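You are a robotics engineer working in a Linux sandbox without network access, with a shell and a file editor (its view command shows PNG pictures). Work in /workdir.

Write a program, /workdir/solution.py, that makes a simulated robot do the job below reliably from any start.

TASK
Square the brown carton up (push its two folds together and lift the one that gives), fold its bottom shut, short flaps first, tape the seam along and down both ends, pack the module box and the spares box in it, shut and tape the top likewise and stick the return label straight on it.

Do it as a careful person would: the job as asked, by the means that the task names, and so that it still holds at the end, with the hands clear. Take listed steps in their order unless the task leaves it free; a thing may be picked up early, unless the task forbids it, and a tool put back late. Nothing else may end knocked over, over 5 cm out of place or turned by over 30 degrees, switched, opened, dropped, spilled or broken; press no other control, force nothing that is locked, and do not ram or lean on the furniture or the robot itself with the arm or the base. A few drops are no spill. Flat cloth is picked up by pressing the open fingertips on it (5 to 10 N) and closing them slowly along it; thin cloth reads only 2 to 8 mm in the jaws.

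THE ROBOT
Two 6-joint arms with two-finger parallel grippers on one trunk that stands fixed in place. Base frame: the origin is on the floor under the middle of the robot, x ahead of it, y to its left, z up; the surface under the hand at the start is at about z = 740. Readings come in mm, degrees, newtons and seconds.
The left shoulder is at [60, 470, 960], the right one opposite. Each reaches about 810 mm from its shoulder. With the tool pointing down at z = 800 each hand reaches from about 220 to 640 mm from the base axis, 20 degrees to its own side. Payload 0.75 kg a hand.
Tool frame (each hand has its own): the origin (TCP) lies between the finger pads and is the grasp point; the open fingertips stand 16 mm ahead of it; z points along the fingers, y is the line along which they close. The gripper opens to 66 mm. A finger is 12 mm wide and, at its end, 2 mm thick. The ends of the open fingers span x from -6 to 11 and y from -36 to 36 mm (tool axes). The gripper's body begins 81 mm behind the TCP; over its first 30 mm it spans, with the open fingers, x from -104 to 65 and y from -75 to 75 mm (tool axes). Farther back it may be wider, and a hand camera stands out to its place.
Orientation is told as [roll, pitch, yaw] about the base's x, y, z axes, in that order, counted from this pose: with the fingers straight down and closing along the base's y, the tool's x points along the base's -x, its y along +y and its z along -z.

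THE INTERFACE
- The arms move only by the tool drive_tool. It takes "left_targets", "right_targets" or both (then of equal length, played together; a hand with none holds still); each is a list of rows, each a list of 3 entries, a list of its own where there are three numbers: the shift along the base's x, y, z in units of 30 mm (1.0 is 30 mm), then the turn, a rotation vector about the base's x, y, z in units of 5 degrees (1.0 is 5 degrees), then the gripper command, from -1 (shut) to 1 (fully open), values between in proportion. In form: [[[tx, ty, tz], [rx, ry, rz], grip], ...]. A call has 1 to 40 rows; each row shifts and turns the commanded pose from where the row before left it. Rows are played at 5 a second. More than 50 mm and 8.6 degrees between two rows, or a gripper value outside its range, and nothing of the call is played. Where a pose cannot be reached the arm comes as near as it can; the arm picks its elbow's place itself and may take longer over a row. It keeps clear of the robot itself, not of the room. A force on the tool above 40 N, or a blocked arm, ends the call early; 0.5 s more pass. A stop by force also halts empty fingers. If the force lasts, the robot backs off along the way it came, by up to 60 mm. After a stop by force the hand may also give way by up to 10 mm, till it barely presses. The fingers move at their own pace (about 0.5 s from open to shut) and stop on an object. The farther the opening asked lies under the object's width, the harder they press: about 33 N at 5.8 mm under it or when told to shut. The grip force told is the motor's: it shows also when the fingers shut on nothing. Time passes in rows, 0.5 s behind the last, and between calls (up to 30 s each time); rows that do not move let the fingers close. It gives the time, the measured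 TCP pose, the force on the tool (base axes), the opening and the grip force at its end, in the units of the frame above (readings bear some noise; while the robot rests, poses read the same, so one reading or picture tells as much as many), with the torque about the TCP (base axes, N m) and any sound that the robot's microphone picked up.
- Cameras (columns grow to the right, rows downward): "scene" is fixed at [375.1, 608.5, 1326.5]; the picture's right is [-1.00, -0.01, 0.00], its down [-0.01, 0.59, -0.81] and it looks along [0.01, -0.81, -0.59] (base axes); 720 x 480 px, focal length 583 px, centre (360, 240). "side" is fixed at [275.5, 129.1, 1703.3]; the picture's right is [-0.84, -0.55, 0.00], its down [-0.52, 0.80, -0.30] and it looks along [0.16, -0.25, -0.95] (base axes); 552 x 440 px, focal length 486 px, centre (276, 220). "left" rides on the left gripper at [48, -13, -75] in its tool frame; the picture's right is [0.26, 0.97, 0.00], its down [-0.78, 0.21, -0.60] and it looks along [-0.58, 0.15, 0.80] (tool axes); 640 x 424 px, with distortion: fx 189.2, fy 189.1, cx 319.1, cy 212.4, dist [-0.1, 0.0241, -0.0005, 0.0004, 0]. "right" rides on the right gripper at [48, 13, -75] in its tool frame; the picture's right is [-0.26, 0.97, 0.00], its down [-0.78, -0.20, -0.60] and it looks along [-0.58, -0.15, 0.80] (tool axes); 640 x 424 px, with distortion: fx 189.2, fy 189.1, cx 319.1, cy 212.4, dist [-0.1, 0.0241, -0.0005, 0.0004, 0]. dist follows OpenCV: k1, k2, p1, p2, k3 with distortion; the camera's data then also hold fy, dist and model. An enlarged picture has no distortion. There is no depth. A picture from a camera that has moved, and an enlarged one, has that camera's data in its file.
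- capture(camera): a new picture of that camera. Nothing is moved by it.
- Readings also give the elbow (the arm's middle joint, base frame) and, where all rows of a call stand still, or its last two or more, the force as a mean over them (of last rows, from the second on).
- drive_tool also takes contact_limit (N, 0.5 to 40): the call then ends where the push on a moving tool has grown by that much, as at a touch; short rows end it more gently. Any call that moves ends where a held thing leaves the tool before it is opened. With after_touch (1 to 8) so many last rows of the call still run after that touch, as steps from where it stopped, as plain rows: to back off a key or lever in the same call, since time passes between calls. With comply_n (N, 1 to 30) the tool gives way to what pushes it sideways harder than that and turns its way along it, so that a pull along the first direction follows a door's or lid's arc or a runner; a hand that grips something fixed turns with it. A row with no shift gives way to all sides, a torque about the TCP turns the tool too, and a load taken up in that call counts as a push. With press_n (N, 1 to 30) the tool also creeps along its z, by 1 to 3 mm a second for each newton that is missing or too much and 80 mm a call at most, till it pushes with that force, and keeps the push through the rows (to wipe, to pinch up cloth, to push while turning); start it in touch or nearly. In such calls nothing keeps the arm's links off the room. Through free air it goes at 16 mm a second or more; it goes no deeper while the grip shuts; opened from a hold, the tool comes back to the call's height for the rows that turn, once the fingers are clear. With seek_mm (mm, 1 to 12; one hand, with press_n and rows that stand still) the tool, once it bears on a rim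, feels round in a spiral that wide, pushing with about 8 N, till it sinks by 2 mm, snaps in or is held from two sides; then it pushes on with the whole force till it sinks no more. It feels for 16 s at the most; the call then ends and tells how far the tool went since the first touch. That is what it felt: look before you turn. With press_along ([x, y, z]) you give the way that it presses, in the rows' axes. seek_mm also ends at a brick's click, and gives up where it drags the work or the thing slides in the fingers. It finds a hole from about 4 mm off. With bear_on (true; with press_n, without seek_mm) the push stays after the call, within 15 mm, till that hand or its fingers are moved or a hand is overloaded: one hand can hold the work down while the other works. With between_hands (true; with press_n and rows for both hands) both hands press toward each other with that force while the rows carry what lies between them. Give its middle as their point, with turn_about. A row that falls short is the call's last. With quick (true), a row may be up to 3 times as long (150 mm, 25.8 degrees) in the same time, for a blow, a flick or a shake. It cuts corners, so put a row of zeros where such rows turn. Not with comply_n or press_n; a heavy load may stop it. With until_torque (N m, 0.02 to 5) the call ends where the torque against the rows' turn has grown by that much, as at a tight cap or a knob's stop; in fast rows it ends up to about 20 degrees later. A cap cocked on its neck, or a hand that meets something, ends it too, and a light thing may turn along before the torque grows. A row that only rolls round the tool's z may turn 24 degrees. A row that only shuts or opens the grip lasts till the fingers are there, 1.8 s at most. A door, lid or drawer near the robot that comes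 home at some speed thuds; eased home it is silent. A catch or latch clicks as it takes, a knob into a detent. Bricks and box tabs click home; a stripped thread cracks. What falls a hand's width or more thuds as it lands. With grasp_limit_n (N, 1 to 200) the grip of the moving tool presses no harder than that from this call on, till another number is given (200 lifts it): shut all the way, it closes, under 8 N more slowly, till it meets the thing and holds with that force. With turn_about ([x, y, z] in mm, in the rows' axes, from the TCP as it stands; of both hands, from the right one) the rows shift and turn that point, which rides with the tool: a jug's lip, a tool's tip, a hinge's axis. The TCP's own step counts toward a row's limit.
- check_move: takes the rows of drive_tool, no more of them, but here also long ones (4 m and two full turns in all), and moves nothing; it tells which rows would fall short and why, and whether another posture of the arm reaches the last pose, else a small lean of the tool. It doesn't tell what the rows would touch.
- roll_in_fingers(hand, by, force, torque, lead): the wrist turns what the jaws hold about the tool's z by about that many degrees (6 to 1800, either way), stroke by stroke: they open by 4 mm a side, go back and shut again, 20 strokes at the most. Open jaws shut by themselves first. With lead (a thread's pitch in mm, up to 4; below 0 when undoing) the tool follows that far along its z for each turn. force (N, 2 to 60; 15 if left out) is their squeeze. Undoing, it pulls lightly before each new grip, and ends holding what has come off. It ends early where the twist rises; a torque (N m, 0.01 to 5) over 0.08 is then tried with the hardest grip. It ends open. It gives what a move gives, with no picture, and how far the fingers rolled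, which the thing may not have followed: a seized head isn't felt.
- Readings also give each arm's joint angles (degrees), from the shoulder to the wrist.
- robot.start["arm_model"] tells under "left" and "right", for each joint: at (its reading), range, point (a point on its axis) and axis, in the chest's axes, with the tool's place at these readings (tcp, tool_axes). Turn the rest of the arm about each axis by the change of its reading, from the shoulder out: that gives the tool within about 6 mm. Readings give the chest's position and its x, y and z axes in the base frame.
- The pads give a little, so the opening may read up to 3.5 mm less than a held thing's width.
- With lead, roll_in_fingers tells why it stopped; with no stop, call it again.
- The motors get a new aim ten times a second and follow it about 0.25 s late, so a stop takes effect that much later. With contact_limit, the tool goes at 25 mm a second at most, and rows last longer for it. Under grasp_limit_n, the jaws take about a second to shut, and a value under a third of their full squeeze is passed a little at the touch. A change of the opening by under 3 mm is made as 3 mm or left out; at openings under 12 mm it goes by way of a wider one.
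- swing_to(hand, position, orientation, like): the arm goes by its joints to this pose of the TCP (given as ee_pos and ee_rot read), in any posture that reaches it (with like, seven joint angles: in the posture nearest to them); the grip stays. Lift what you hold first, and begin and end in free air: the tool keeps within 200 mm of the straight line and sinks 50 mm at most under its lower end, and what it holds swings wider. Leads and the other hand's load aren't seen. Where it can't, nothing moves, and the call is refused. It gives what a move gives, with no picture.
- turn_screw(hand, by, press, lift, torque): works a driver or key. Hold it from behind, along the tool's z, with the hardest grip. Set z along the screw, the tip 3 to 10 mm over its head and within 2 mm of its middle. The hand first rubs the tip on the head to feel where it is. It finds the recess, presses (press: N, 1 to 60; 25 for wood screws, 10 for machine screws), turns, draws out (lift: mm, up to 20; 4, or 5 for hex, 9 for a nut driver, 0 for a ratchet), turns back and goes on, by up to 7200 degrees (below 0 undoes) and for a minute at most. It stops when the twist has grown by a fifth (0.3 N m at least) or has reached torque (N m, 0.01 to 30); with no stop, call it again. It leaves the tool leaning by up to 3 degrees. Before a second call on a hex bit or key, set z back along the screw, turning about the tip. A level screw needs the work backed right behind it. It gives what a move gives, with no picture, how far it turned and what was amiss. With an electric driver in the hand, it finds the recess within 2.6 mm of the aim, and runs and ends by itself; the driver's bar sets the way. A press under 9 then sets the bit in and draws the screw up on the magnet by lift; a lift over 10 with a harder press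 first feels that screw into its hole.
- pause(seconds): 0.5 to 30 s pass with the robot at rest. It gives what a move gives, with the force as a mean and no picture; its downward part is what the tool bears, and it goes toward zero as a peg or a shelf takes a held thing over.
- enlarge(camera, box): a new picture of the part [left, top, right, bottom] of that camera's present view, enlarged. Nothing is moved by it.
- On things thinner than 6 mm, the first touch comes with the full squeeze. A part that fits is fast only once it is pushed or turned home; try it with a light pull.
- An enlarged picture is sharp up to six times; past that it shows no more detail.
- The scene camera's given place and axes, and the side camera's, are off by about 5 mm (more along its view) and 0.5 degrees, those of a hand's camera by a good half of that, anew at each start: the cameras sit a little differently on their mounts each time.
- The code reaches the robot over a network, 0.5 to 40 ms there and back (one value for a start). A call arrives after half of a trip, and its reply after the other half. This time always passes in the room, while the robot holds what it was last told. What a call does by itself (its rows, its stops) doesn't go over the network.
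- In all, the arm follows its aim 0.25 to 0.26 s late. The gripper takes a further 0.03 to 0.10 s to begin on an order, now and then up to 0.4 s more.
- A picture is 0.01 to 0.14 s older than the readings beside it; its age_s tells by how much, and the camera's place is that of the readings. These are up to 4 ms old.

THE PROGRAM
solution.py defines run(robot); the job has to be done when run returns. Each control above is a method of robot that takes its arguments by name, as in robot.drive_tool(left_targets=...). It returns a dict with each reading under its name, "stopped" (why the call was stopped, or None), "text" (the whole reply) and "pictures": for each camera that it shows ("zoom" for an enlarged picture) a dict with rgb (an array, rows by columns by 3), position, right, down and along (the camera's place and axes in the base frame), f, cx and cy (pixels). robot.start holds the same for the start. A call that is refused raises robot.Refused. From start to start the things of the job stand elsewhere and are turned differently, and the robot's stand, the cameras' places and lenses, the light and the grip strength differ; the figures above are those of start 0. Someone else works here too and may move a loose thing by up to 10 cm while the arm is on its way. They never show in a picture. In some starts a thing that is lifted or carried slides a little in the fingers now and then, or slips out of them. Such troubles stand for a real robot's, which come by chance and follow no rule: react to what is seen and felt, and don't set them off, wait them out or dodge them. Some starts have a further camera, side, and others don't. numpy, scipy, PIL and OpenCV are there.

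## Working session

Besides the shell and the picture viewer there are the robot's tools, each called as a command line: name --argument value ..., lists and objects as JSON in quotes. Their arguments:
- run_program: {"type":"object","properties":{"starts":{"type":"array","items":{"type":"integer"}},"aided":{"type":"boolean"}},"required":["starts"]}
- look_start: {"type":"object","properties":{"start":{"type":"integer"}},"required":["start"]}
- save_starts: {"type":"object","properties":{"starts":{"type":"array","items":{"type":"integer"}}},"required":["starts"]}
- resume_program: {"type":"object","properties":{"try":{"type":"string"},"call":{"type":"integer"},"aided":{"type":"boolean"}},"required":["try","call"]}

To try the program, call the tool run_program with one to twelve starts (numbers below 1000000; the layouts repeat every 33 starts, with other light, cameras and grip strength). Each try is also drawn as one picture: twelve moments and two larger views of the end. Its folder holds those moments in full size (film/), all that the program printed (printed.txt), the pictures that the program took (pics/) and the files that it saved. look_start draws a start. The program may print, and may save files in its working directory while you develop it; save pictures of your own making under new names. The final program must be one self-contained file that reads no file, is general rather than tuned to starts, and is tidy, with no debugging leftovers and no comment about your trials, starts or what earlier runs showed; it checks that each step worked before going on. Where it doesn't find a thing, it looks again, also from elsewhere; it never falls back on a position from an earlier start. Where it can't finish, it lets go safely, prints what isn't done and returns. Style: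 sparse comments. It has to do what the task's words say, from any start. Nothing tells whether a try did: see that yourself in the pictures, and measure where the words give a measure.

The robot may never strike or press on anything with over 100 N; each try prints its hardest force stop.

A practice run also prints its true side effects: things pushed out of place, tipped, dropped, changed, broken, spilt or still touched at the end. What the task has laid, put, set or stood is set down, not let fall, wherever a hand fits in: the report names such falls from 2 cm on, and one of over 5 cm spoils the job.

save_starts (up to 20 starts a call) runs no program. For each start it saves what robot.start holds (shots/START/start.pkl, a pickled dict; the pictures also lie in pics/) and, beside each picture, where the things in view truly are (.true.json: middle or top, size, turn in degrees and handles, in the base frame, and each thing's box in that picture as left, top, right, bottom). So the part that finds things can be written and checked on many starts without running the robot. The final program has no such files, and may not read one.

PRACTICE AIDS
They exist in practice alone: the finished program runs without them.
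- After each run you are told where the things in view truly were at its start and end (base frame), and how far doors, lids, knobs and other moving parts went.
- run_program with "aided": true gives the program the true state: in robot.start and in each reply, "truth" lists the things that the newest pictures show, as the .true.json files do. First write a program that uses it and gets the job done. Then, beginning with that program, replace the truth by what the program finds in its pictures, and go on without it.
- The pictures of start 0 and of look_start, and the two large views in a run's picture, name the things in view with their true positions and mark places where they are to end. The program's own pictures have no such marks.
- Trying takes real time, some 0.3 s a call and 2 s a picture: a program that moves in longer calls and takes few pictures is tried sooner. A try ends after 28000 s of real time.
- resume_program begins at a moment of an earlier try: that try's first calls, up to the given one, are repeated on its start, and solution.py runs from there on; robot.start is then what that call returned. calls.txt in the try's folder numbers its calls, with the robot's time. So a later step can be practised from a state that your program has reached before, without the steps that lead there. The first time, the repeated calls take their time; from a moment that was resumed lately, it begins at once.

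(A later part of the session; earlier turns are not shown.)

```bash
cd /workdir; cat src/see.py src/arm.py
```

```text
# ---------------------------------------------------------------- finding things

CELL = 5.0
GRID = np.dstack(np.meshgrid(np.arange(100, 801, CELL), np.arange(-800, 701, CELL), indexing='ij'))


def level(z): return np.dstack([GRID, np.full(GRID.shape[:2], z)])


def cells(image, P):
    """The values of a map of the bench at these points."""
    i = np.clip(np.rint((P[..., :2] - GRID[0, 0]) / CELL), 0, A(GRID.shape[:2]) - 1).astype(int)
    return image[i[..., 0], i[..., 1]]


def spot(views, thing, near=None, within=150):
    """Match a thing's stencil with what the views show from above; returns its place and the share that matched."""
    shown = sum(v.shows(level(BENCH + thing.level)) for v in views)
    known = np.max([TINTED, colours('white')] + [c for c, _ in thing.stencil], axis=0)
    plan = shown / np.maximum(shown @ known, 0.7 + 0.1 * len(views))[..., None]
    maps = [(plan @ c).astype(np.float32) for c, _ in thing.stencil]
    likely = cv2.blur(maps[0], (21, 21))[::2, ::2] * (1 if near is None else norm(GRID[::2, ::2] - near[:2]) < within)
    P = GRID[::2, ::2][likely >= max(0.3 * likely.max(), 0.01)]
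    best = A([0.0, 0, 0]), 0.0
    for yaw in np.arange(-180, thing.period - 180, 7.5) if len(P) else ():
        shares = [cells(m, P[:, None] + points @ rz(yaw)[:2, :2].T).mean(1) for m, (_, points) in zip(maps, thing.stencil)]
        share = np.prod(shares, axis=0)**(1 / len(maps))
        if share.max() > best[1]:
            best = A([*P[share.argmax()], yaw]), share.max()
    return best


def first_hit(faces, eye, rays):
    """The nearest face that each ray meets (-1 for none), and how far along the ray."""
    n = np.cross(faces[:, 2] - faces[:, 0], faces[:, 3] - faces[:, 1])
    slope = rays @ n.T
    t = ((faces[:, 0] - eye) * n).sum(1) / np.where(np.abs(slope) < 1e-9, 1e-9, slope)
    hit = t > 0
    for i in range(4):
        m = np.cross(n, faces[:, (i + 1) % 4] - faces[:, i])
        hit &= ((eye - faces[:, i]) * m).sum(1) + t * (rays @ m.T) >= 0
    t = np.where(hit, t, np.inf)
    return np.where(hit.any(1), t.argmin(1), -1), t.min(1)


def on_edges(faces, edge, s):
    a, b = faces.reshape(-1, 3)[edge], np.roll(faces, -1, 1).reshape(-1, 3)[edge]
    return a + s[:, None] * (b - a)


def outline(view, T, faces, kinds):
    """Points where a face borders on another surface: edge, place along it, pixel and outward normal."""
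    eye, side = T[:3, 3], (np.roll(faces, -1, 1) - faces).reshape(-1, 3)
    count = np.minimum(norm(side) * view.f[0] / np.maximum(norm(faces.reshape(-1, 3) + side / 2 - eye), 60) / 6 + 0.7, 30).astype(int)
    edge = np.repeat(np.arange(len(side)), count)
    s = (np.arange(len(edge)) - np.repeat(np.cumsum(count) - count, count) + 0.5) / np.repeat(count, count)
    X = on_edges(faces, edge, s)
    uv = view.project(X, T)
    keep = ((X - eye) @ T[:3, 2] > 0.45 * norm(X - eye)) & (uv > 5).all(1) & (uv < A(view.rgb.shape[1::-1]) - 6).all(1)
    edge, s, X, uv = edge[keep], s[keep], X[keep], uv[keep]
    out = np.cross(side[edge], X - eye)
    out *= (0.02 / np.maximum(norm(out), 1e-9) * np.sign(((X - faces.mean(1)[edge // 4]) * out).sum(1)))[:, None]
    inner, outer = (first_hit(faces, eye, X - eye + k * out)[0] for k in (-1, 1))
    keep = (inner == edge // 4) & ((outer < 0) | (kinds[outer] != kinds[inner])) & INSIDE[kinds[inner]].any(1)
    along = view.project(X + 0.01 * side[edge], T) - uv
    normal = along[:, ::-1] * [1, -1] / np.maximum(norm(along), 1e-9)[:, None]
    normal *= np.sign(((view.project(X + out, T) - uv) * normal).sum(1))[:, None]
    return edge[keep], s[keep], uv[keep], normal[keep]


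def find_edges(view, uv, normal, kinds, reach, w=3):
    """How far along each normal the edge lies in the picture, how clear it is, and whether the place is in plain view."""
    t = np.arange(-reach - w, reach + w + 1.0)
    P, side = uv[:, None] + t[:, None] * normal[:, None], normal[:, None, ::-1] * [1, -1]
    line = sum(sample(view.image(), P + k * side) for k in (-1, 0, 1)) / 3
    own, other = (np.einsum('ijk,ik->ij', line[..., :-3], m[kinds]) for m in (INSIDE, OUTSIDE))
    n = len(t) - 2 * w
    score = sum(own[:, k:k + n] for k in range(w)) * sum(other[:, w + 1 + k:w + 1 + k + n] for k in range(w)) / w**2
    t, step = t[w:-w], norm(line[:, w + 1:w + 1 + n, -3:] - line[:, w - 1:w - 1 + n, -3:])**2
    best = (score * np.exp(-0.2 * (t / reach)**2)).argmax(1)
    step *= np.abs(np.arange(n) - best[:, None]) <= 2
    return (step * t).sum(1) / np.maximum(step.sum(1), 1e-6), score[np.arange(len(uv)), best], (own + other).mean(1) > 0.7


def jacobian(f, x):
    r = f(x)
    return r, np.column_stack([(f(x + 0.01 * e) - r) / 0.01 for e in np.eye(len(x))])


def fit(views, things, cameras=(), reaches=(16, 10, 6, 4, 3), others=()):
    """Move the things, and correct the cameras, till the outlines lie on the edges in the pictures."""
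    x = np.concatenate([t.x for t in things] + [c.error for c in cameras])
    prior = np.concatenate([t.x for t in things] + [0 * c.error for c in cameras])
    sigma = np.concatenate([t.sigma for t in [*things, *cameras]])
    cuts, free = np.cumsum([len(t.sigma) for t in [*things, *cameras]])[:-1], sigma > 0
    kinds = np.concatenate([t.kinds for t in [*things, *others]])
    owner = np.concatenate([[i] * len(t.kinds) for i, t in enumerate([*things, *others])])

    def scene(values):
        x[free] = values
        parts = np.split(x, cuts)
        errors = dict(zip(cameras, parts[len(things):]))
        return (np.concatenate([t.faces(p) for t, p in zip(things, parts)] + [t.faces(t.x) for t in others]),
                [v.pose(errors.get(v.camera)) for v in views])

    def misses(values):
        faces, poses = scene(values)
        return np.concatenate([((v.project(on_edges(faces, edge, s), T) - uv) * normal).sum(1)
                               for v, T, (edge, s, uv, normal, _) in zip(views, poses, found)])

    now = x[free]
    for reach in reaches:
        faces, poses = scene(now)
        found, absent = [], []
        for v, T in zip(views, poses):
            edge, s, uv, normal = outline(v, T, faces, kinds)
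            off, score, plain = find_edges(v, uv, normal, kinds[edge // 4], reach) if len(uv) else (s, s, s > 0)
            absent += list(owner[edge // 4][plain & (score <= 0.25)])
            keep = (score > 0.25) & (owner[edge // 4] < len(things))
            found.append([a[keep] for a in (edge, s, uv + off[:, None] * normal, normal, score)])
        score = np.concatenate([f[4] for f in found])
        r, J = jacobian(misses, now)
        step = 0 * now
        for c in np.geomspace(reach, max(0.8, reach / 6), 8):
            weight = score / (1 + ((r + J @ step) / c)**2)**2 / max(1.5, reach / 3)**2
            H = (J.T * weight) @ J + np.diag(sigma[free]**-2.0)
            step = -np.linalg.solve(H, (J.T * weight) @ r + (now - prior[free]) / sigma[free]**2)
        now = now + step
    x[free] = now
    good = owner[np.concatenate([f[0] for f in found]) // 4][np.abs(r + J @ step) < 2]
    for i, (thing, part) in enumerate(zip(things, np.split(x, cuts))):
        thing.x, thing.support = part, int((good == i).sum())
        thing.match = thing.support / (thing.support + absent.count(i) + 5)
    for camera, part in zip(cameras, np.split(x, cuts)[len(things):]):
        camera.error = part


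def align(views, things):
    """A first correction of the cameras, from where each picture by itself shows the things."""
    cameras = list(dict.fromkeys(v.camera for v in views))
    seen = []
    for v in views:
        for i, thing in enumerate(things):
            x, share = spot([v], thing)
            if share > 0.72:
                X = at(place(x), [*thing.stencil[0][1].mean(0), thing.level])
                seen.append((v, i, v.project(X), X))
    start = A([np.median([X for _, k, _, X in seen if k == i] or [np.zeros(3)], axis=0) for i in range(len(things))])
    sigma = np.concatenate([np.tile([60, 60, 1], len(things))] + [c.sigma + 1e-6 for c in cameras])

    def misses(u):
        x = u * sigma
        errors, places = dict(zip(cameras, x[start.size:].reshape(len(cameras), -1))), start + x[:start.size].reshape(-1, 3)
        return np.concatenate([(v.project(places[i], v.pose(errors[v.camera])) - uv) * 150 / v.f for v, i, uv, _ in seen])

    if len(seen) < 8:
        return
    u = np.zeros(len(sigma))
    for c in (30, 20, 10, 6, 4, 4):
        r, J = jacobian(misses, u)
        weight = np.repeat(1 / (1 + (norm(r.reshape(-1, 2)) / c)**2)**2, 2) / 4
        u -= np.linalg.solve((J.T * weight) @ J + np.eye(len(u)), (J.T * weight) @ r + u)
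    for camera, error in zip(cameras, (u * sigma)[start.size:].reshape(len(cameras), -1)):
        camera.error = error


def heights(views, things):
    """The bench's front edge, and how high whatever else may stand: space is free where bench shows through it."""
    Z = A([1, 15, 30, 45, 65, 90, 120, 160, 210, 280.0])
    free = np.zeros((len(Z), *GRID.shape[:2]), bool)
    for v in views:
        clear, T = (v.image()[..., :-3] @ colours('bench') > 0.7).astype(np.uint8), v.pose()
        for face in np.concatenate([t.faces(t.x) for t in things]):
            if ((face - T[:3, 3]) @ T[:3, 2] > 0.4 * norm(face - T[:3, 3])).all():
                rim = v.project(rims(face[None], 20), T).round().astype(np.int32)
                cv2.polylines(cv2.fillPoly(clear, [rim], 1), [rim], True, 1, 9)
        clear = cv2.erode(clear, np.ones((5, 5))).astype(np.float32)[..., None]
        for i, z in enumerate(Z):
            free[i] |= sample(clear, np.clip(v.project(level(BENCH + z), T), -9, 9999))[..., 0] > 0.9
    free[-1] = True
    x, y = GRID[:, 0, 0], GRID[0, :, 1]
    bench = cv2.morphologyEx(free[0].astype(np.uint8), cv2.MORPH_OPEN, np.ones((7, 7)))
    front = np.median(x[bench[:, np.abs(y + 100) < 300].argmax(0)])
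    right = y[bench[np.abs(x - front - 150) < 100].argmax(1)].max()
    return front, (Z[free.argmax(0)] - 1) * (GRID > [front + 20, right + 30]).all(-1)


class Room:
    """How far points keep from what stands on the bench, up to 30 mm."""

    def __init__(self, unknown, things):
        relief = np.where(unknown > 0, unknown + BENCH, 0).astype(np.float32)
        for face in (face for t in things for face in t.faces(t.x)):
            cover = np.zeros_like(relief)
            cv2.fillConvexPoly(cover, ((face[:, :2] - GRID[0, 0]) / CELL * 16).astype(np.int32)[:, ::-1].copy(), face[:, 2].max(), shift=4)
            relief = np.maximum(relief, cover)
        self.reliefs = np.dstack([cv2.dilate(relief, cv2.getStructuringElement(cv2.MORPH_ELLIPSE, (n, n))) for n in range(1, 13, 2)])
        self.wide = cv2.dilate(relief, cv2.getStructuringElement(cv2.MORPH_ELLIPSE, (17, 17))).clip(
            np.where(GRID[..., 0] < TRUNK[0] + 10, TRUNK[1] - 10, BENCH + 35))

    def floor(self, P): return cells(self.wide, P) + 20

    def __call__(self, P):
        return np.maximum(P[..., 2:] - cells(self.reliefs, P), CELL * np.arange(6)).min(-1).clip(0, 30)

# ---------------------------------------------------------------- moving the arms

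HOME = {h: tool([400, -330 * SIGN[h], 990], 0) for h in HANDS}


class Arm:
    """One arm. `goal` is where the tool should truly be, `aim` is what the motors were told for that."""

    def __init__(self, side, reply):
        self.side, self.reply = side, reply
        self.camera, self.offset, self.foot = Camera(side), np.zeros(6), np.eye(4)
        self.bias, self.trim, self.way = np.zeros(6), np.zeros(6), np.zeros(6)
        self.push, self.point, self.load = np.zeros(3), TIP, (0, np.zeros(3))
        self.grip, self.adrift, self.outline = 1.0, False, OUTLINE
        self.q = self.joints()
        self.goal = self.pose()
        self.aim = tf(self.goal[:3, 3] + [1, 0, 7.5], DOWN)

    def read(self):
        R = Rotation.from_euler('xyz', self.reply[self.side + '_ee_rot'], degrees=True).as_matrix()
        return tf(self.reply[self.side + '_ee_pos'], R @ DOWN)

    def joints(self):
        rough = np.delete(A(self.reply[self.side + '_joint angles'], float), 2)
        q = follow(self.side, self.read(), rough)
        return q if q is not None and np.abs(q - rough).max() < 0.5 else rough

    def reach(self, q): return self.foot @ fk(self.side, q)
    def pose(self): return self.reach(self.joints() + self.offset)
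    def width(self): return self.reply[self.side + '_gripper_width']
    def gripping(self): return self.width() > 33 * (1 + self.grip) + 1
    def miss(self): return tip(self.pose()) - tip(self.goal)

    def bear(self, weight=0.0, points=np.zeros((0, 3))):
        """Allow for a held thing, given by points in the tool's frame."""
        self.load, self.outline = (weight, points.sum(0) / max(len(points), 1)), np.vstack([OUTLINE, points])

    def angles(self, T, near=None):
        q = follow(self.side, inv(self.foot) @ T, self.q if near is None else near)
        if q is None:
            raise Trouble(f'the {self.side} arm does not reach that far')
        return q

    def calibrate(self):
        self.q = self.q + self.camera.error[:6] - self.offset
        self.offset, self.foot = self.camera.error[:6].copy(), foot(self.side, self.camera.error)
        self.goal = self.reach(self.q)

    def aim_for(self, q):
        ahead = lead(self.side, q, self.push, self.point, self.load) + FRICTION * self.way + self.bias + self.trim
        return fk(self.side, q - self.offset + ahead)

    def vet(self, way):
        q = self.q
        for T in way:
            q, last = self.angles(T, q), q
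            if min((q - LIMITS[0]).min(), (LIMITS[1] - q).min()) < 0 or np.abs(q - last).max() > 45:
                raise Trouble(f'the {self.side} arm is at the end of a joint')

    def advance(self, T, push):
        q = self.angles(T)
        self.way = np.clip(self.way + (q - self.q) / 0.2, -1, 1)
        self.q, self.goal, self.push = q, T, push
        return self.aim_for(q)

    def relax(self):
        """Take the place where the tool is for its goal."""
        self.q = self.joints() + self.offset
        self.goal, self.push, self.way, self.trim = self.pose(), np.zeros(3), np.zeros(6), np.zeros(6)

    def restart(self):
        """Carry on from where a stopped call has left the arm."""
        self.relax()
        self.aim, self.adrift = self.aim_for(self.q), True

    def correct(self, gain):
        """Learn from the miss at rest in free air; returns what is left of it, joint by joint."""
        e = self.angles(self.goal) - self.angles(self.pose())
        if self.adrift:
            self.aim, self.adrift = fk(self.side, self.angles(self.foot @ self.aim) - e), False
            return 0 * e
        if abs(self.q[4]) > 20:
            self.bias += gain * np.clip(e, -1, 1)
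        return e


class Arms:
    def __init__(self, robot):
        self.robot, self.scene, self.heard = robot, Camera('scene'), ''
        self.arm = {h: Arm(h, robot.start) for h in HANDS}
        self.left, self.right = self.arm['left'], self.arm['right']

    def call(self, name, **args):
        try:
            reply = getattr(self.robot, name)(**args)
        except self.robot.Refused as why:
            raise Trouble(f'{name} was refused: {why}')
        if 'left_ee_pos' in reply:
            self.left.reply = self.right.reply = reply
        self.heard += str(reply.get('heard') or '')
        return reply

    def go(self, left=None, right=None, gl=None, gr=None, fl=None, fr=None, step=30.0, turn=6.0, rows=1, hold=0, **more):
        """Move through the poses given for each hand, with grips gl, gr, while the pushes change to fl, fr."""
        ways, pushes = {}, {}
        for arm, way, grip, push in zip((self.left, self.right), (left, right), (gl, gr), (fl, fr)):
            if way is not None or grip is not None or push is not None:
                ways[arm] = [arm.goal] + (way if isinstance(way, list) else [arm.goal if way is None else way])
                pushes[arm] = arm.push, arm.push if push is None else A(push, float)
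                arm.grip = arm.grip if grip is None else grip
        poses = []
        for i in range(max(map(len, ways.values())) - 1):
            legs = {arm: (way[min(i, len(way) - 1)], way[min(i + 1, len(way) - 1)]) for arm, way in ways.items()}
            n = max(max(rows, norm(b[:3, 3] - a[:3, 3]) / step, norm(turn_between(a, b)) / turn) for a, b in legs.values())
            n = int(np.ceil(n - 1e-6))
            poses += [{arm: blend(a, b, (j + 1) / n) for arm, (a, b) in legs.items()} for j in range(n)]
        steps = [{arm: (T, pushes[arm][0] + (pushes[arm][1] - pushes[arm][0]) * (i + 1) / len(poses))
                  for arm, T in row.items()} for i, row in enumerate(poses)]
        for arm in ways:
            arm.vet([row[arm] for row in poses])
        played = [r for row in steps + steps[-1:] * hold for r in self.rows(row)]
        for i in range(0, len(played), 40):
            targets = {arm.side + '_targets': [row[arm] for row in played[i:i + 40]] for arm in ways}
            self.check(self.call('drive_tool', **targets, **more), ways)

    @staticmethod
    def rows(row):
        """A stretched arm goes slowly, as the drag in its joints reads as a great force."""
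        moves, n = {}, 1
        for arm, (T, push) in row.items():
            q, aim = arm.q, arm.advance(T, push)
            d, r = aim[:3, 3] - arm.aim[:3, 3], turn_between(arm.aim, aim)
            haste = np.abs(arm.q - q)[:3].max() / np.interp(q[2], [50, 85], [1.5, 6])
            moves[arm], arm.aim, n = (d, r), aim, max(n, int(max(norm(d) / 49, norm(r) / 8.4, haste)) + 1)
        return [{arm: [(d / 30 / n).tolist(), (r / 5 / n).tolist(), float(arm.grip)] for arm, (d, r) in moves.items()}] * n

    def check(self, reply, arms):
        if reply['stopped']:
            self.left.restart()
            self.right.restart()
            raise Trouble(reply['stopped'])
        if 'out of reach' in reply['text']:
            far = max(norm(arm.miss()) for arm in arms) > 12
            for arm in arms:
                arm.restart()
            if far:
                raise Trouble('an arm fell short of its goal')
        for arm in arms:
            arm.q = follow(arm.side, inv(arm.foot) @ arm.goal, arm.joints() + arm.offset)

    def move(self, h, way=None, grip=None, push=None, **more):
        self.go(**{h: way, 'g' + h[0]: grip, 'f' + h[0]: push}, **more)

    def hop(self, arm, q):
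        """A short move by the joints, for where the wrist passes its singular posture."""
        arm.way = np.zeros(6)
        T = arm.aim_for(q)
        angles = Rotation.from_matrix(T[:3, :3] @ DOWN).as_euler('xyz', degrees=True)
        reply = self.call('swing_to', hand=arm.side, position=T[:3, 3].tolist(), orientation=angles.tolist(),
                          like=np.insert(q - arm.offset, 2, 0).tolist())
        arm.aim, arm.goal, arm.q = T, arm.reach(q), q
        self.check(reply, [arm])

    def route(self, h, way, floor):
        """Joint angles over all things, or above `floor`, to the start of the way, in the wrist posture that suits all of it."""
        arm = self.arm[h]
        way = [inv(arm.foot) @ T for T in way]
        spare, flip = ease(h, way)
        if spare < 1:
            raise Trouble(f'the {h} arm cannot get there')
        return swing(h, arm.q, ik(h, way[0], flip), self.room().floor if floor is None else lambda P: floor, arm.outline)

    def apart(self, **paths):
        """The gap between what the arms sweep on these routes; an arm without one stands still."""
        return gap(*(arm_cloud(h, [*paths[h][::2], paths[h][-1]] if h in paths else [arm.q], arm.outline) for h, arm in self.arm.items()))

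    def enter(self, floor=None, **ways):
        """Go to the start of each hand's way: together, one after the other, or with one hand making way first."""
        paths = {h: self.route(h, way, floor) for h, way in ways.items()}
        if len(paths) > 1 and self.apart(**paths) < 40:
            ends = {h: Q[-1:] for h, Q in paths.items()}
            gaps = {h: min(self.apart(**{h: paths[h]}), self.apart(**{**paths, h: ends[h]})) for h in HANDS}
            h = max(HANDS, key=gaps.get)
            if gaps[h] < min(35, self.apart() - 5, self.apart(**ends) - 5):
                home = {h: self.route(h, [HOME[h]], None) for h in HANDS}
                h = max(HANDS, key=lambda h: self.apart(**{h: home[h]}))
                self.travel({h: home[h]})
                h, floor = other(h), None
            for h in (h, other(h)):
                self.travel({h: self.route(h, ways[h], floor)})
        else:
            self.travel(paths)

    def travel(self, paths):
        rest = {}
        for h, Q in paths.items():
            arm = self.arm[h]
            arm.trim = np.zeros(6)
            if Q[0, 4] * Q[-1, 4] < 0 or np.abs(Q[:, 4]).min() < 4:
                near = np.flatnonzero(np.abs(Q[:, 4]) < 10)
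                i, j = near[0], min(near[-1] + 1, len(Q) - 1)
                if i:
                    self.move(h, [arm.reach(q) for q in Q[:i]])
                self.hop(arm, Q[j])
                Q = Q[j:]
            rest[h] = [arm.reach(q) for q in Q]
        self.go(**rest, hold=1)
        for h in paths:
            self.arm[h].correct(0.15)

    def settle(self, *hands, within=1.2):
        """Trim the aim till the hands rest on their goals."""
        for _ in range(3):
            off = [arm for arm in map(self.arm.get, hands)
                   if max(norm(arm.miss()), norm(turn_between(arm.goal, arm.pose()))) > within]
            if not off:
                return
            for arm in off:
                e = np.clip(arm.correct(0), -3, 3)
                turning = np.abs(e) > 0.12
                arm.trim += e * np.where(turning & (e * arm.way < 0), 0.5, 1)
                arm.way = np.where(turning, np.sign(e), arm.way)
            self.go(**{arm.side: arm.goal for arm in off}, hold=1)

    def feel(self, h):
        """Lower the fingertips till they bear on something; returns their height there."""
        arm = self.arm[h]
        free = arm.miss()[2]
        for _ in range(12 if free < 10 else 0):
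            self.move(h, up(arm.goal, -1.5), hold=1)
            if arm.miss()[2] > free + 1.6:
                return tip(arm.pose())[2]
        raise Trouble(f'the {h} hand does not find the bench')

    def listen(self):
        """The sounds since the last time of listening."""
        heard, self.heard = self.heard, ''
        return heard

    def look(self, h):
        picture, arm = self.call('capture', camera=h)['pictures'][h], self.arm.get(h)
        return View(picture, arm.camera, arm.joints(), arm.read()) if arm else View(picture, self.scene)
```

```bash
cd /workdir; cat src/ways.py src/plan.py
```

```text
# ---------------------------------------------------------------- the ways of the hands

def bearing(h, p): return np.degrees(np.arctan2(*(A(p)[:2] - SHOULDER[h][:2])[::-1]))
def spare(ways): return min(ease(h, way)[0] for h, way in ways.items())


def easiest(h, ways, enough=12, room=None, avoid=None):
    """The first way with enough to spare in the joints, and to the room and the points to avoid; or else the best."""
    best = -999, None
    for way in ways:
        score = ease(h, way)[0]
        if room and score > best[0]:
            score = min(score, room(hand_cloud(way)).min() - 5)
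        if avoid is not None and score > max(best[0], 0):
            score = min(score, gap(avoid, swept(h, way)) / 4)
        best = max(best, (score, way), key=lambda pair: pair[0])
        if best[0] > enough:
            break
    return best[1]


def dragging(C0, C1, room, high=0):
    """Two fingertips press the carton flat and slide it from C0 to C1."""
    path, ways = [blend(C0, C1, s) for s in np.linspace(0, 1, 7)], {}
    for h, points in (('left', ([-45, -20, 12], [-45, 35, 12], [-82, -95, 11])), ('right', ([175, 0, 13], [175, 70, 12]))):
        tools = [tool(p, bearing(h, at(path[3], p)) - yaw_of(path[3]) + aside, tilt)
                 for p in points for aside in (0, 25, -25) for tilt in (15, 30, 42)]
        ways[h] = easiest(h, ([up(C0 @ T, 70 + high)] + [C @ T for C in path] + [up(C1 @ T, 60 + high)] for T in tools), 24, room)
    return ways


OVERBEND = 135  # folded card springs back, so the walls are taken well past square


def at_left_fold(C, x, z, tilt=45): return C @ tool([x, -25, z], 0, tilt, 90)
def at_right_fold(C, x, z, tilt=26): return C @ tool([x, -25, z], 180, tilt, -90)
def right_fold(a): return A([100 + 140 * cd(a), 0, 3.5 + 140 * sd(a)])
def closing(C, a): return C[:3, :3] @ unit([-100, 0, 3.5] - right_fold(a))


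def lifting(C, a):
    """The fingertips in the groove of the right fold, with the walls at the angle a."""
    x, _, z = right_fold(a) + 2 * A([cd(a / 2), 0, sd(a / 2)])
    return at_right_fold(C, x, z, np.interp(a, [0, 40, 80, 120], [26, 50, 50, 35]))


def arc(C, a0, a1): return [lifting(C, a) for a in np.linspace(a0, a1, int(abs(a1 - a0) / 5) + 2)[1:]]


def squaring(C):
    left = (-120, 90), (-110, 0), (-100, 0), (-115, 8), (-125, 40, 40), (-210, 190, 30)
    return {'left': [at_left_fold(C, *p) for p in left],
            'right': [at_right_fold(C, 262, 90), at_right_fold(C, 250, 0), *(lifting(C, a) for a in (0, 40, 80, 120, OVERBEND))]}


def landing(station):
    """Where the tube is stood: at the station, or nearer if its far wall would be out of reach there."""
    far = norm((at(place(station), [0, 72, 0]) - SHOULDER['right'])[:2])
    return station - np.interp(far, [543, 598], [0, 1]) * A([70, 0, 44])


def standing(tube, station):
    """The right hand pinches the upper wall of the lying tube and stands the tube on end; also the tube's poses."""
    M, E, a = tube.middle(), up(place(landing(station)), 120), tube.x[3]
    tipped = M @ tf([0, -73, -120], rx(-8)) @ tf([0, 73, 120])
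    path = [up(blend(tipped, E, s), np.interp(s, [0, 0.3, 0.7, 1], [20, 55, 45, 15])) for s in np.linspace(0, 1, 11)] + [E]

    def pinch(depth, askew=0):
        return tf([70 * cd(a), 70 * sd(a) + 1.75, 120], rx(-askew)) @ tf([0, askew, 16 - depth], DOWN)

    way = [up(M @ pinch(-20, 18), 60), M @ pinch(-12, 18), M @ pinch(50, 18)] + [T @ pinch(88) for T in [tipped, *path, up(E, 105)]]
    return easiest('right', ([T @ tf(R=rz(roll)) for T in way] for roll in (0, 180))), path


def lookouts(h, p):
    """Poses from which that hand's camera sees p, from its own side."""
    return ([eye(p, far, bearing(h, p) + SIGN[h] * aside, tilt)]
            for far in (330, 400, 470) for tilt in (40, 50, 30, 60) for aside in (0, 15, -15, 30, -30))


DIAGONAL = unit([89.4, -59.4, 0])


def fork(M, h, tilt, out=0.0):
    """Open fingers astride one of the two upright edges on the carton's DIAGONAL."""
    head = 45 + 90 * SIGN[h]
    return M @ tool(SIGN[h] * A([103.5, -73.5, 0]) + (33 - out - 6 * abs(cd(tilt))) * rz(head)[:, 0], head, tilt, 180)


def flipping(x0, x1, sense):
    """Both hands turn the carton over about its diagonal, from the place x0 to x1; also the carton's poses."""
    swerve = wrap(x1[2] - x0[2] + 67.2, 180)

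    def pose(s, z):
        x = A(x0[:2]) + s * (A(x1[:2]) - x0[:2])
        return tf([*x, BENCH + z], rz(x0[2] + s * swerve) @ rv(sense * 180 * s * DIAGONAL)), 90 - 35 * cd(180 * s)

    over = [pose(s, np.interp(s, [0, 0.15, 0.7, 1], [167, 220, 220, 160])) for s in np.linspace(0, 1, 19)]
    path = [pose(0, 97), pose(0, 147), *over, pose(1, 90), pose(1, 70)]
    first, last = path[0][0], path[-1][0]
    return {h: [up(fork(first, h, 55, 45), 60), fork(first, h, 55, 35)] + [fork(M, h, tilt) for M, tilt in path]
            + [fork(last, h, 125, 35), up(fork(last, h, 125, 35), 100)] for h in HANDS}, [M for M, _ in path]


def on_flap(U, side, a, x, tilt=0, roll=0, r=45):
    """Fingers astride a long flap that is folded in by a."""
    return U @ tf([0, 71.75 * side, 0], rx(side * a)) @ tool([x, 0, r], 0, tilt, roll)


def creasing(U, a):
    """The left hand pinches its long flap by the end, clear of the other one, and bends it in from the angle a."""
    def way(tilt, end):
        angles = *np.linspace(a, max(a, 42), 7), *np.linspace(max(a, 42), end, 4)[1:]
        poses = [on_flap(U, 1, b, -78, tilt, 0, 39) for b in angles]
        return [up(back(poses[0], 60), 10), *poses]

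    return easiest('left', (way(*grip) for grip in ((64, 56), (70, 57), (58, 53), (48, 47))), 8)


def sliding(tube, station, h):
    """That hand takes a long flap, from above or by its end if the flaps lean in, and draws the carton to the station."""
    U, V = tube.rim(), tube.rim([*station, 90])
    path = [U] + [up(blend(U, V, s), 3) for s in np.linspace(0, 1, 7)] + [V]
    x, tilts = (0, (0, -15, 15, -30, 30)) if max(tube.x[[4, 6]]) < 35 else (78, (-62, -50, -70))
    grips = (on_flap(np.eye(4), side, tube.x[5 + side], SIGN[h] * x, SIGN[h] * tilt, roll)
             for side in (-SIGN[h], SIGN[h]) for tilt in tilts for roll in (0, 180))
    return {h: easiest(h, ([back(U @ G, 60)] + [T @ G for T in path] for G in grips))}


def bending(tube, walls, flaps):
    """Each hand pinches a long flap; they bring the walls and these flaps to the given angles."""
    def way(side, *grip):
        angles = np.linspace(tube.x[[3, 5 + side]], [walls, flaps], 7)
        poses = [on_flap(tube.rim() @ tf(70 * side * A([cd(a), sd(a) - 1, 0])), side, b, *grip) for a, b in angles]
        return [back(poses[0], 60), *poses]

    left = easiest('left', (way(1, x, tilt, 0, 52) for x, tilt in ((-50, 35), (-50, 45), (-40, 25))), 8)
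    return {'left': left, 'right': easiest('right', (way(-1, 25, tilt, roll) for tilt in (-15, -30, -22) for roll in (0, 180)), 8)}


def over_flap(a, r):
    """How far inward and up from its crease a fingertip lies on a flap that is folded in by a."""
    return r * sd(a) - 3.5 * cd(a), r * cd(a) + 3.5 * sd(a)


def short_left(U, a):
    """The fingers are a little open, so that a pad bears on the flap; their backs would slip."""
    i, z = over_flap(a, np.interp(a, [60, 105], [55, 38]))
    return U @ tool([i - 103.75, -32, z - 4], 0, np.interp(a, [0, 90], [36, 48]), 90) @ tf([0, -11, 0])


def short_right(U, a):
    i, z = over_flap(a, 55)
    return U @ tf([68.75 - i, -3, z + 12], axes(-EZ, -EX))


def on_both_short(U): return U @ tf([0, -10, -4], axes(-EZ, -EX))
def on_both_long(U): return U @ tool([-55, 0, 5], 0, 40)


def long_flap(U, h, side, a):
    i, z = over_flap(a, np.interp(a, [20, 90], [57, 45]))
    y = side * (71.75 + np.interp(a, [-30, 0, 30], [18, 7, 2]) - i)
    return U @ (tool([-60, y, z], -30, 45) if h == 'left' else tool([10, y, z], 150, 25, 180))


def carrying(thing, P, Q, high, turn, tilt):
    """Take a box at P from above and set it down at Q."""
    G = tf(R=rz(turn)) @ tool([-15 + 1.3 * tilt, 0, thing.size[2] - 16], 0, tilt)
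    return [up(P @ G, 75), up(P @ G, 28), P @ G, up(P @ G, BENCH + high - P[2, 3]), up(Q @ G, BENCH + high - Q[2, 3]), Q @ G]


TAPE_PASS = (150, 0, 25), (116, -45, 35), (116, 14, 30), (0, 14, 0), (-112, 14, -45), (-116, -60, -58), (-140, -60, -30), (-140, 50, -25)


def gun_grip(askew=0, pitch=43, roll=180):
    """At the usual pitch the handle's end bears on the palm, so that the gun cannot swing down."""
    return tf([-44, -17, 26], rz(askew) @ ry(-pitch) @ rz(roll) @ DOWN)


def reaching_gun(G):
    grips = [G @ gun_grip(askew) for askew in (0, 3, -3, 6, -6)]
    return easiest('right', ([up(T, 55) @ tf(R=ry(pitch)), up(T, 28), T] for pitch in (8, 0) for T in grips), 4.5)


def shoving_gun(G, d):
    """Fingers from above slide the gun outward by d."""
    grips = (G @ gun_grip(0, pitch, roll) for pitch in (0, 8, -8) for roll in (180, 0))
    return easiest('right', ([up(T, 55), up(T, 28), T, tf([d, 0, 0]) @ T, tf([d, 0, 60]) @ T] for T in grips), 8)


def rolling(U, x, z, lean):
    """The gun's pose with its roller at x, z in the plane of the seam."""
    R = rz(180) @ ry(-lean) @ np.column_stack([-EZ, -EX, EY])
    return U @ tf([x, 0, z], R) @ tf(-ROLLER - [0, 0, 29])


def on_label(P, y, z, hold, tilt=68): return P @ tool([0, y, z], 90 + hold[0], tilt, hold[1])
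def over_label(Q, y, z): return Q @ tool([0, y, z], -90, 25)
def label_place(U): return U @ tf([0, -33, 1.75], rz(-90))


def label_grip(hold):
    """The label's pose in the tool's frame; it droops from the fingertips."""
    return inv(on_label(np.eye(4), 0, 0, hold, 90)) @ tf(R=rx(-10)) @ tf([0, 35, 0])


def peeling(P, hold):
    return [on_label(P, y, z, hold) for y, z in ((-100, 60), (-70, 8), (-35, 0), (-36, 12), (-45, 50), (-100, 110))]


def laying(Q, hold):
    """The label's far edge is set down first, and the label is lowered about it."""
    way = [on_label(Q, 50 - 85 * cd(a), 85 * sd(a) + 1, hold, 62 + a / 5) for a in (30, 25, 20, 15, 10, 6)]
    return [up(way[0], 52), *way]


def label_hold(P, Q):
    """How the left hand best takes the label from P to Q: how far askew, and which finger on top."""
    def score(hold):
        (a, flipped), (b, still) = ease('left', peeling(P, hold)), ease('left', laying(Q, hold))
        return min(a, b, 8) + 4 * (flipped == still)

    return max([(askew, roll) for askew in (0, -10, 10, -20, 20) for roll in (90, -90)], key=score)

# ---------------------------------------------------------------- planning

def footprint(*clouds, below=55):
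    """A map of what these clouds of points sweep, low over the bench."""
    out = np.zeros(GRID.shape[:2], np.float32)
    for P in clouds:
        P = P[P[:, 2] < BENCH + below, :2]
        if len(P):
            cv2.fillConvexPoly(out, cv2.convexHull(np.rint((P - GRID[0, 0]) / CELL).astype(np.int32)[:, ::-1].copy()), below)
    return out


def places(xs, ys, yaws): return np.stack(np.meshgrid(xs, ys, yaws), -1).reshape(-1, 3).astype(float)


def spread_out(X, P):
    """The points P of a thing's own frame, at each of the places X."""
    c, s = cd(X[:, 2:]), sd(X[:, 2:])
    return np.dstack([X[:, :1] + c * P[:, 0] - s * P[:, 1], X[:, 1:2] + s * P[:, 0] + c * P[:, 1], 0 * c + P[:, 2] + BENCH])


def low(P, below):
    """The lowest of these points in each square centimetre."""
    P = P[np.argsort(P[:, 2])]
    P = P[P[:, 2] < below]
    return P[np.unique((P[:, :2] / 10).round(), axis=0, return_index=True)[1]]


def tube_cloud(tube, path):
    P = at(inv(tube.middle()), cloud(tube.faces(tube.x), 30))
    return np.vstack([at(M, P) for M in path])


def plan_station(room, front):
    """Where the carton is to stand while it is shut and packed."""
    X = places([np.clip(front + 170, 380, 430)], np.arange(-170, -85, 8), [-46])
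    clear = room(spread_out(X, cloud(block([0, 0, 10], [207, 147, 1]), 10))).min(1)
    return X[clear.clip(0, 25).argmax()]


def plan_squaring(flat, boxes, room, front, station, slack=0):
    """Where to square the carton up, and the clouds of points that this sweeps."""
    C0, slab, core = flat.pose(), cloud(flat.local, 15), cloud(block([69.5, 0, 6], [315, 218, 1]), 15)
    tubes = [Tube('lying', [0, 0, 0], a) for a in (22, 45, 90, 115, OVERBEND)]
    walls = np.vstack([cloud(t.faces(t.x), 20) - BENCH * EZ for t in tubes])
    parts = [low(hand_cloud(way), 130) for way in squaring(np.eye(4)).values()] + [low(np.vstack([slab, walls]), 130)]
    X = np.vstack([flat.x, places(np.arange(300, 481, 10), np.arange(-220, 161, 10), np.arange(-110, -49, 5))])
    edge = np.minimum(spread_out(X, A([[-110, 0, 0], [255, 0, 0]]))[..., 0].min(1) - 30, X[:, 0] + 70 * cd(X[:, 2]) - 95)
    X = X[(edge > front - slack) & (spread_out(X, low(walls[walls[:, 2] > 25], 95))[..., 0].min(1) > TRUNK[0] + 2 - slack / 2)]
    clear = A([room(P).min() for x in np.array_split(X, 40) for P in spread_out(x, np.vstack(parts))])
    X, clear = X[clear >= 10 - slack], clear[clear >= 10 - slack]
    cost = norm(X[:, :2] - flat.x[:2]) + 2 * np.abs(X[:, 2] - flat.x[2])
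    cost += (80 + 30 * slack) * (cost > 0) - 14 * clear.clip(0, 25)
    for thing in boxes:
        P = np.vstack(parts)
        cost += 150 * (Room(0 * GRID[..., 0], [thing])(spread_out(X, P[P[:, 2] < 55])).min(1) < 15)
    touching = room(at(C0, core)) == 0
    for x in X[np.argsort(cost)]:
        C, tube = place(x), Tube('lying', x, 80)
        stages = [blend(C0, C, s) for s in np.linspace(0, 1, 9)]
        if (room(A([at(T, core) for T in stages])) == 0)[:, ~touching].any() or spare(squaring(C)) < 8 - slack:
            continue
        way, path = standing(tube, station)
        carried = tube_cloud(tube, path)
        if min(ease('right', way)[0] - 8, room(carried).min() - 10, room(hand_cloud(way, 66)).min() - 10) < -slack:
            continue
        ways = {} if (x == flat.x).all() else dragging(C0, C, room)
        if all(ease(h, way)[0] > 3 and room(hand_cloud(way)).min() >= 5 for h, way in ways.items()):
            return x, [*map(hand_cloud, ways.values()), np.vstack([at(T, slab) for T in stages]), carried] + [at(C, P) for P in parts]


def plan_flip(tube, room, front):
    """Where to land the carton when it is turned over, and which way round to turn it."""
    best = -999, None
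    shape = at(inv(up(tube.pose(), 97)), cloud(tube.faces(tube.x), 30))
    X = places(np.arange(max(340, front + 120), 461, 20), tube.x[1] + np.arange(10, 111, 20), tube.x[2] - 67 + A([-24, -12, 0, 12, 24]))
    for x in X[np.argsort(norm(X - tube.x[:3] - [-10, 40, -67]))]:
        for sense in (1, -1):
            ways, path = flipping(tube.x, x, sense)
            clear = min(room(np.vstack([at(M, shape) for M in path[-8:]])).min(),
                        *(room(hand_cloud(way[-5:], 66)).min() for way in ways.values()))
            if clear - 10 > best[0]:
                best = max(best, (min(spare(ways), clear - 10), (x, sense)), key=lambda pair: pair[0])
        if best[0] > 7:
            break
    if best[0] < 1:
        raise Trouble('there is no room to turn the carton over')
    return best[1]


def flip_clouds(tube, x, sense):
    ways, path = flipping(tube.x, x, sense)
    shape = at(inv(up(tube.pose(), 97)), cloud(tube.faces(tube.x), 30))
    landed = Tube('upright', x)
    return [np.vstack([at(M, shape) for M in path] + [cloud(landed.faces(landed.x), 30)])] + [hand_cloud(way, 66) for way in ways.values()]


def plan_carry(h, thing, Q, room, P=None, margin=0):
    """A way on which that hand brings the box from P to Q, or None."""
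    P, shape = thing.pose() if P is None else P, cloud(thing.local, 20)
    for high in (75, 115, 205, 290):
        if room(A([at(tf([*T[:2, 3], BENCH + high], T[:3, :3]), shape) for T in dense([P, Q], 20)])).min() > 15:
            break
    ends = sorted((Q @ tf(R=rz(about)) for about in (0, 180)), key=lambda T: norm(turn_between(P, T)))
    best = 3 + margin, None
    for way in (carrying(thing, P, end, high, turn, tilt) for tilt in (0, 10, 20, 30) for end in ends for turn in (0, 180)):
        score = ease(h, way)[0]
        if score > best[0]:
            best = max(best, (min(score, room(hand_cloud(way[:3], 66)).min() - 1), way), key=lambda pair: pair[0])
        if best[0] > 8 + margin:
            break
    return best[1]


def plan_parking(thing, room, keep_out, front, wanted=None):
    """A hand and a free place for the box; `wanted` is a further test of that place."""
    shape = np.vstack([cloud(thing.local, 15), cloud(block([0, 0, 20], [30, 90, 10]), 15)])
    X = places(np.arange(front + 30, 600, 15), np.arange(-120, 451, 15), np.arange(0, 180, 22.5))
    P = spread_out(X, low(shape, 50))
    clear = np.minimum(room(P).min(1), Room(keep_out, [])(P).min(1))
    on_bench = spread_out(X, thing.local.reshape(-1, 3))[..., 0].min(1) > front - 10
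    far = norm(X[:, :2] - SHOULDER['right'][:2])
    cost = (far.clip(540) if wanted else 0.3 * norm(X[:, :2] - thing.x[:2]) + 100 * (far > 575)) - 4 * clear + 2 * (280 - X[:, 0]).clip(0)
    order = np.argsort(cost)
    X = X[order[((clear >= 15) & on_bench & (norm(X[:, :2] - SHOULDER['left'][:2]) < 660))[order]]]
    for margin in (8, 4, 0):
        for Q in map(place, X[:150]):
            for h in HANDS if not wanted or wanted(Q, margin) else ():
                found = plan_carry(h, thing, Q, room, margin=margin)
                if found and room(hand_cloud(found[4:], 66)).min() >= 10:
                    return h, Q
    raise Trouble(f'there is no place for the {thing.name}')
```

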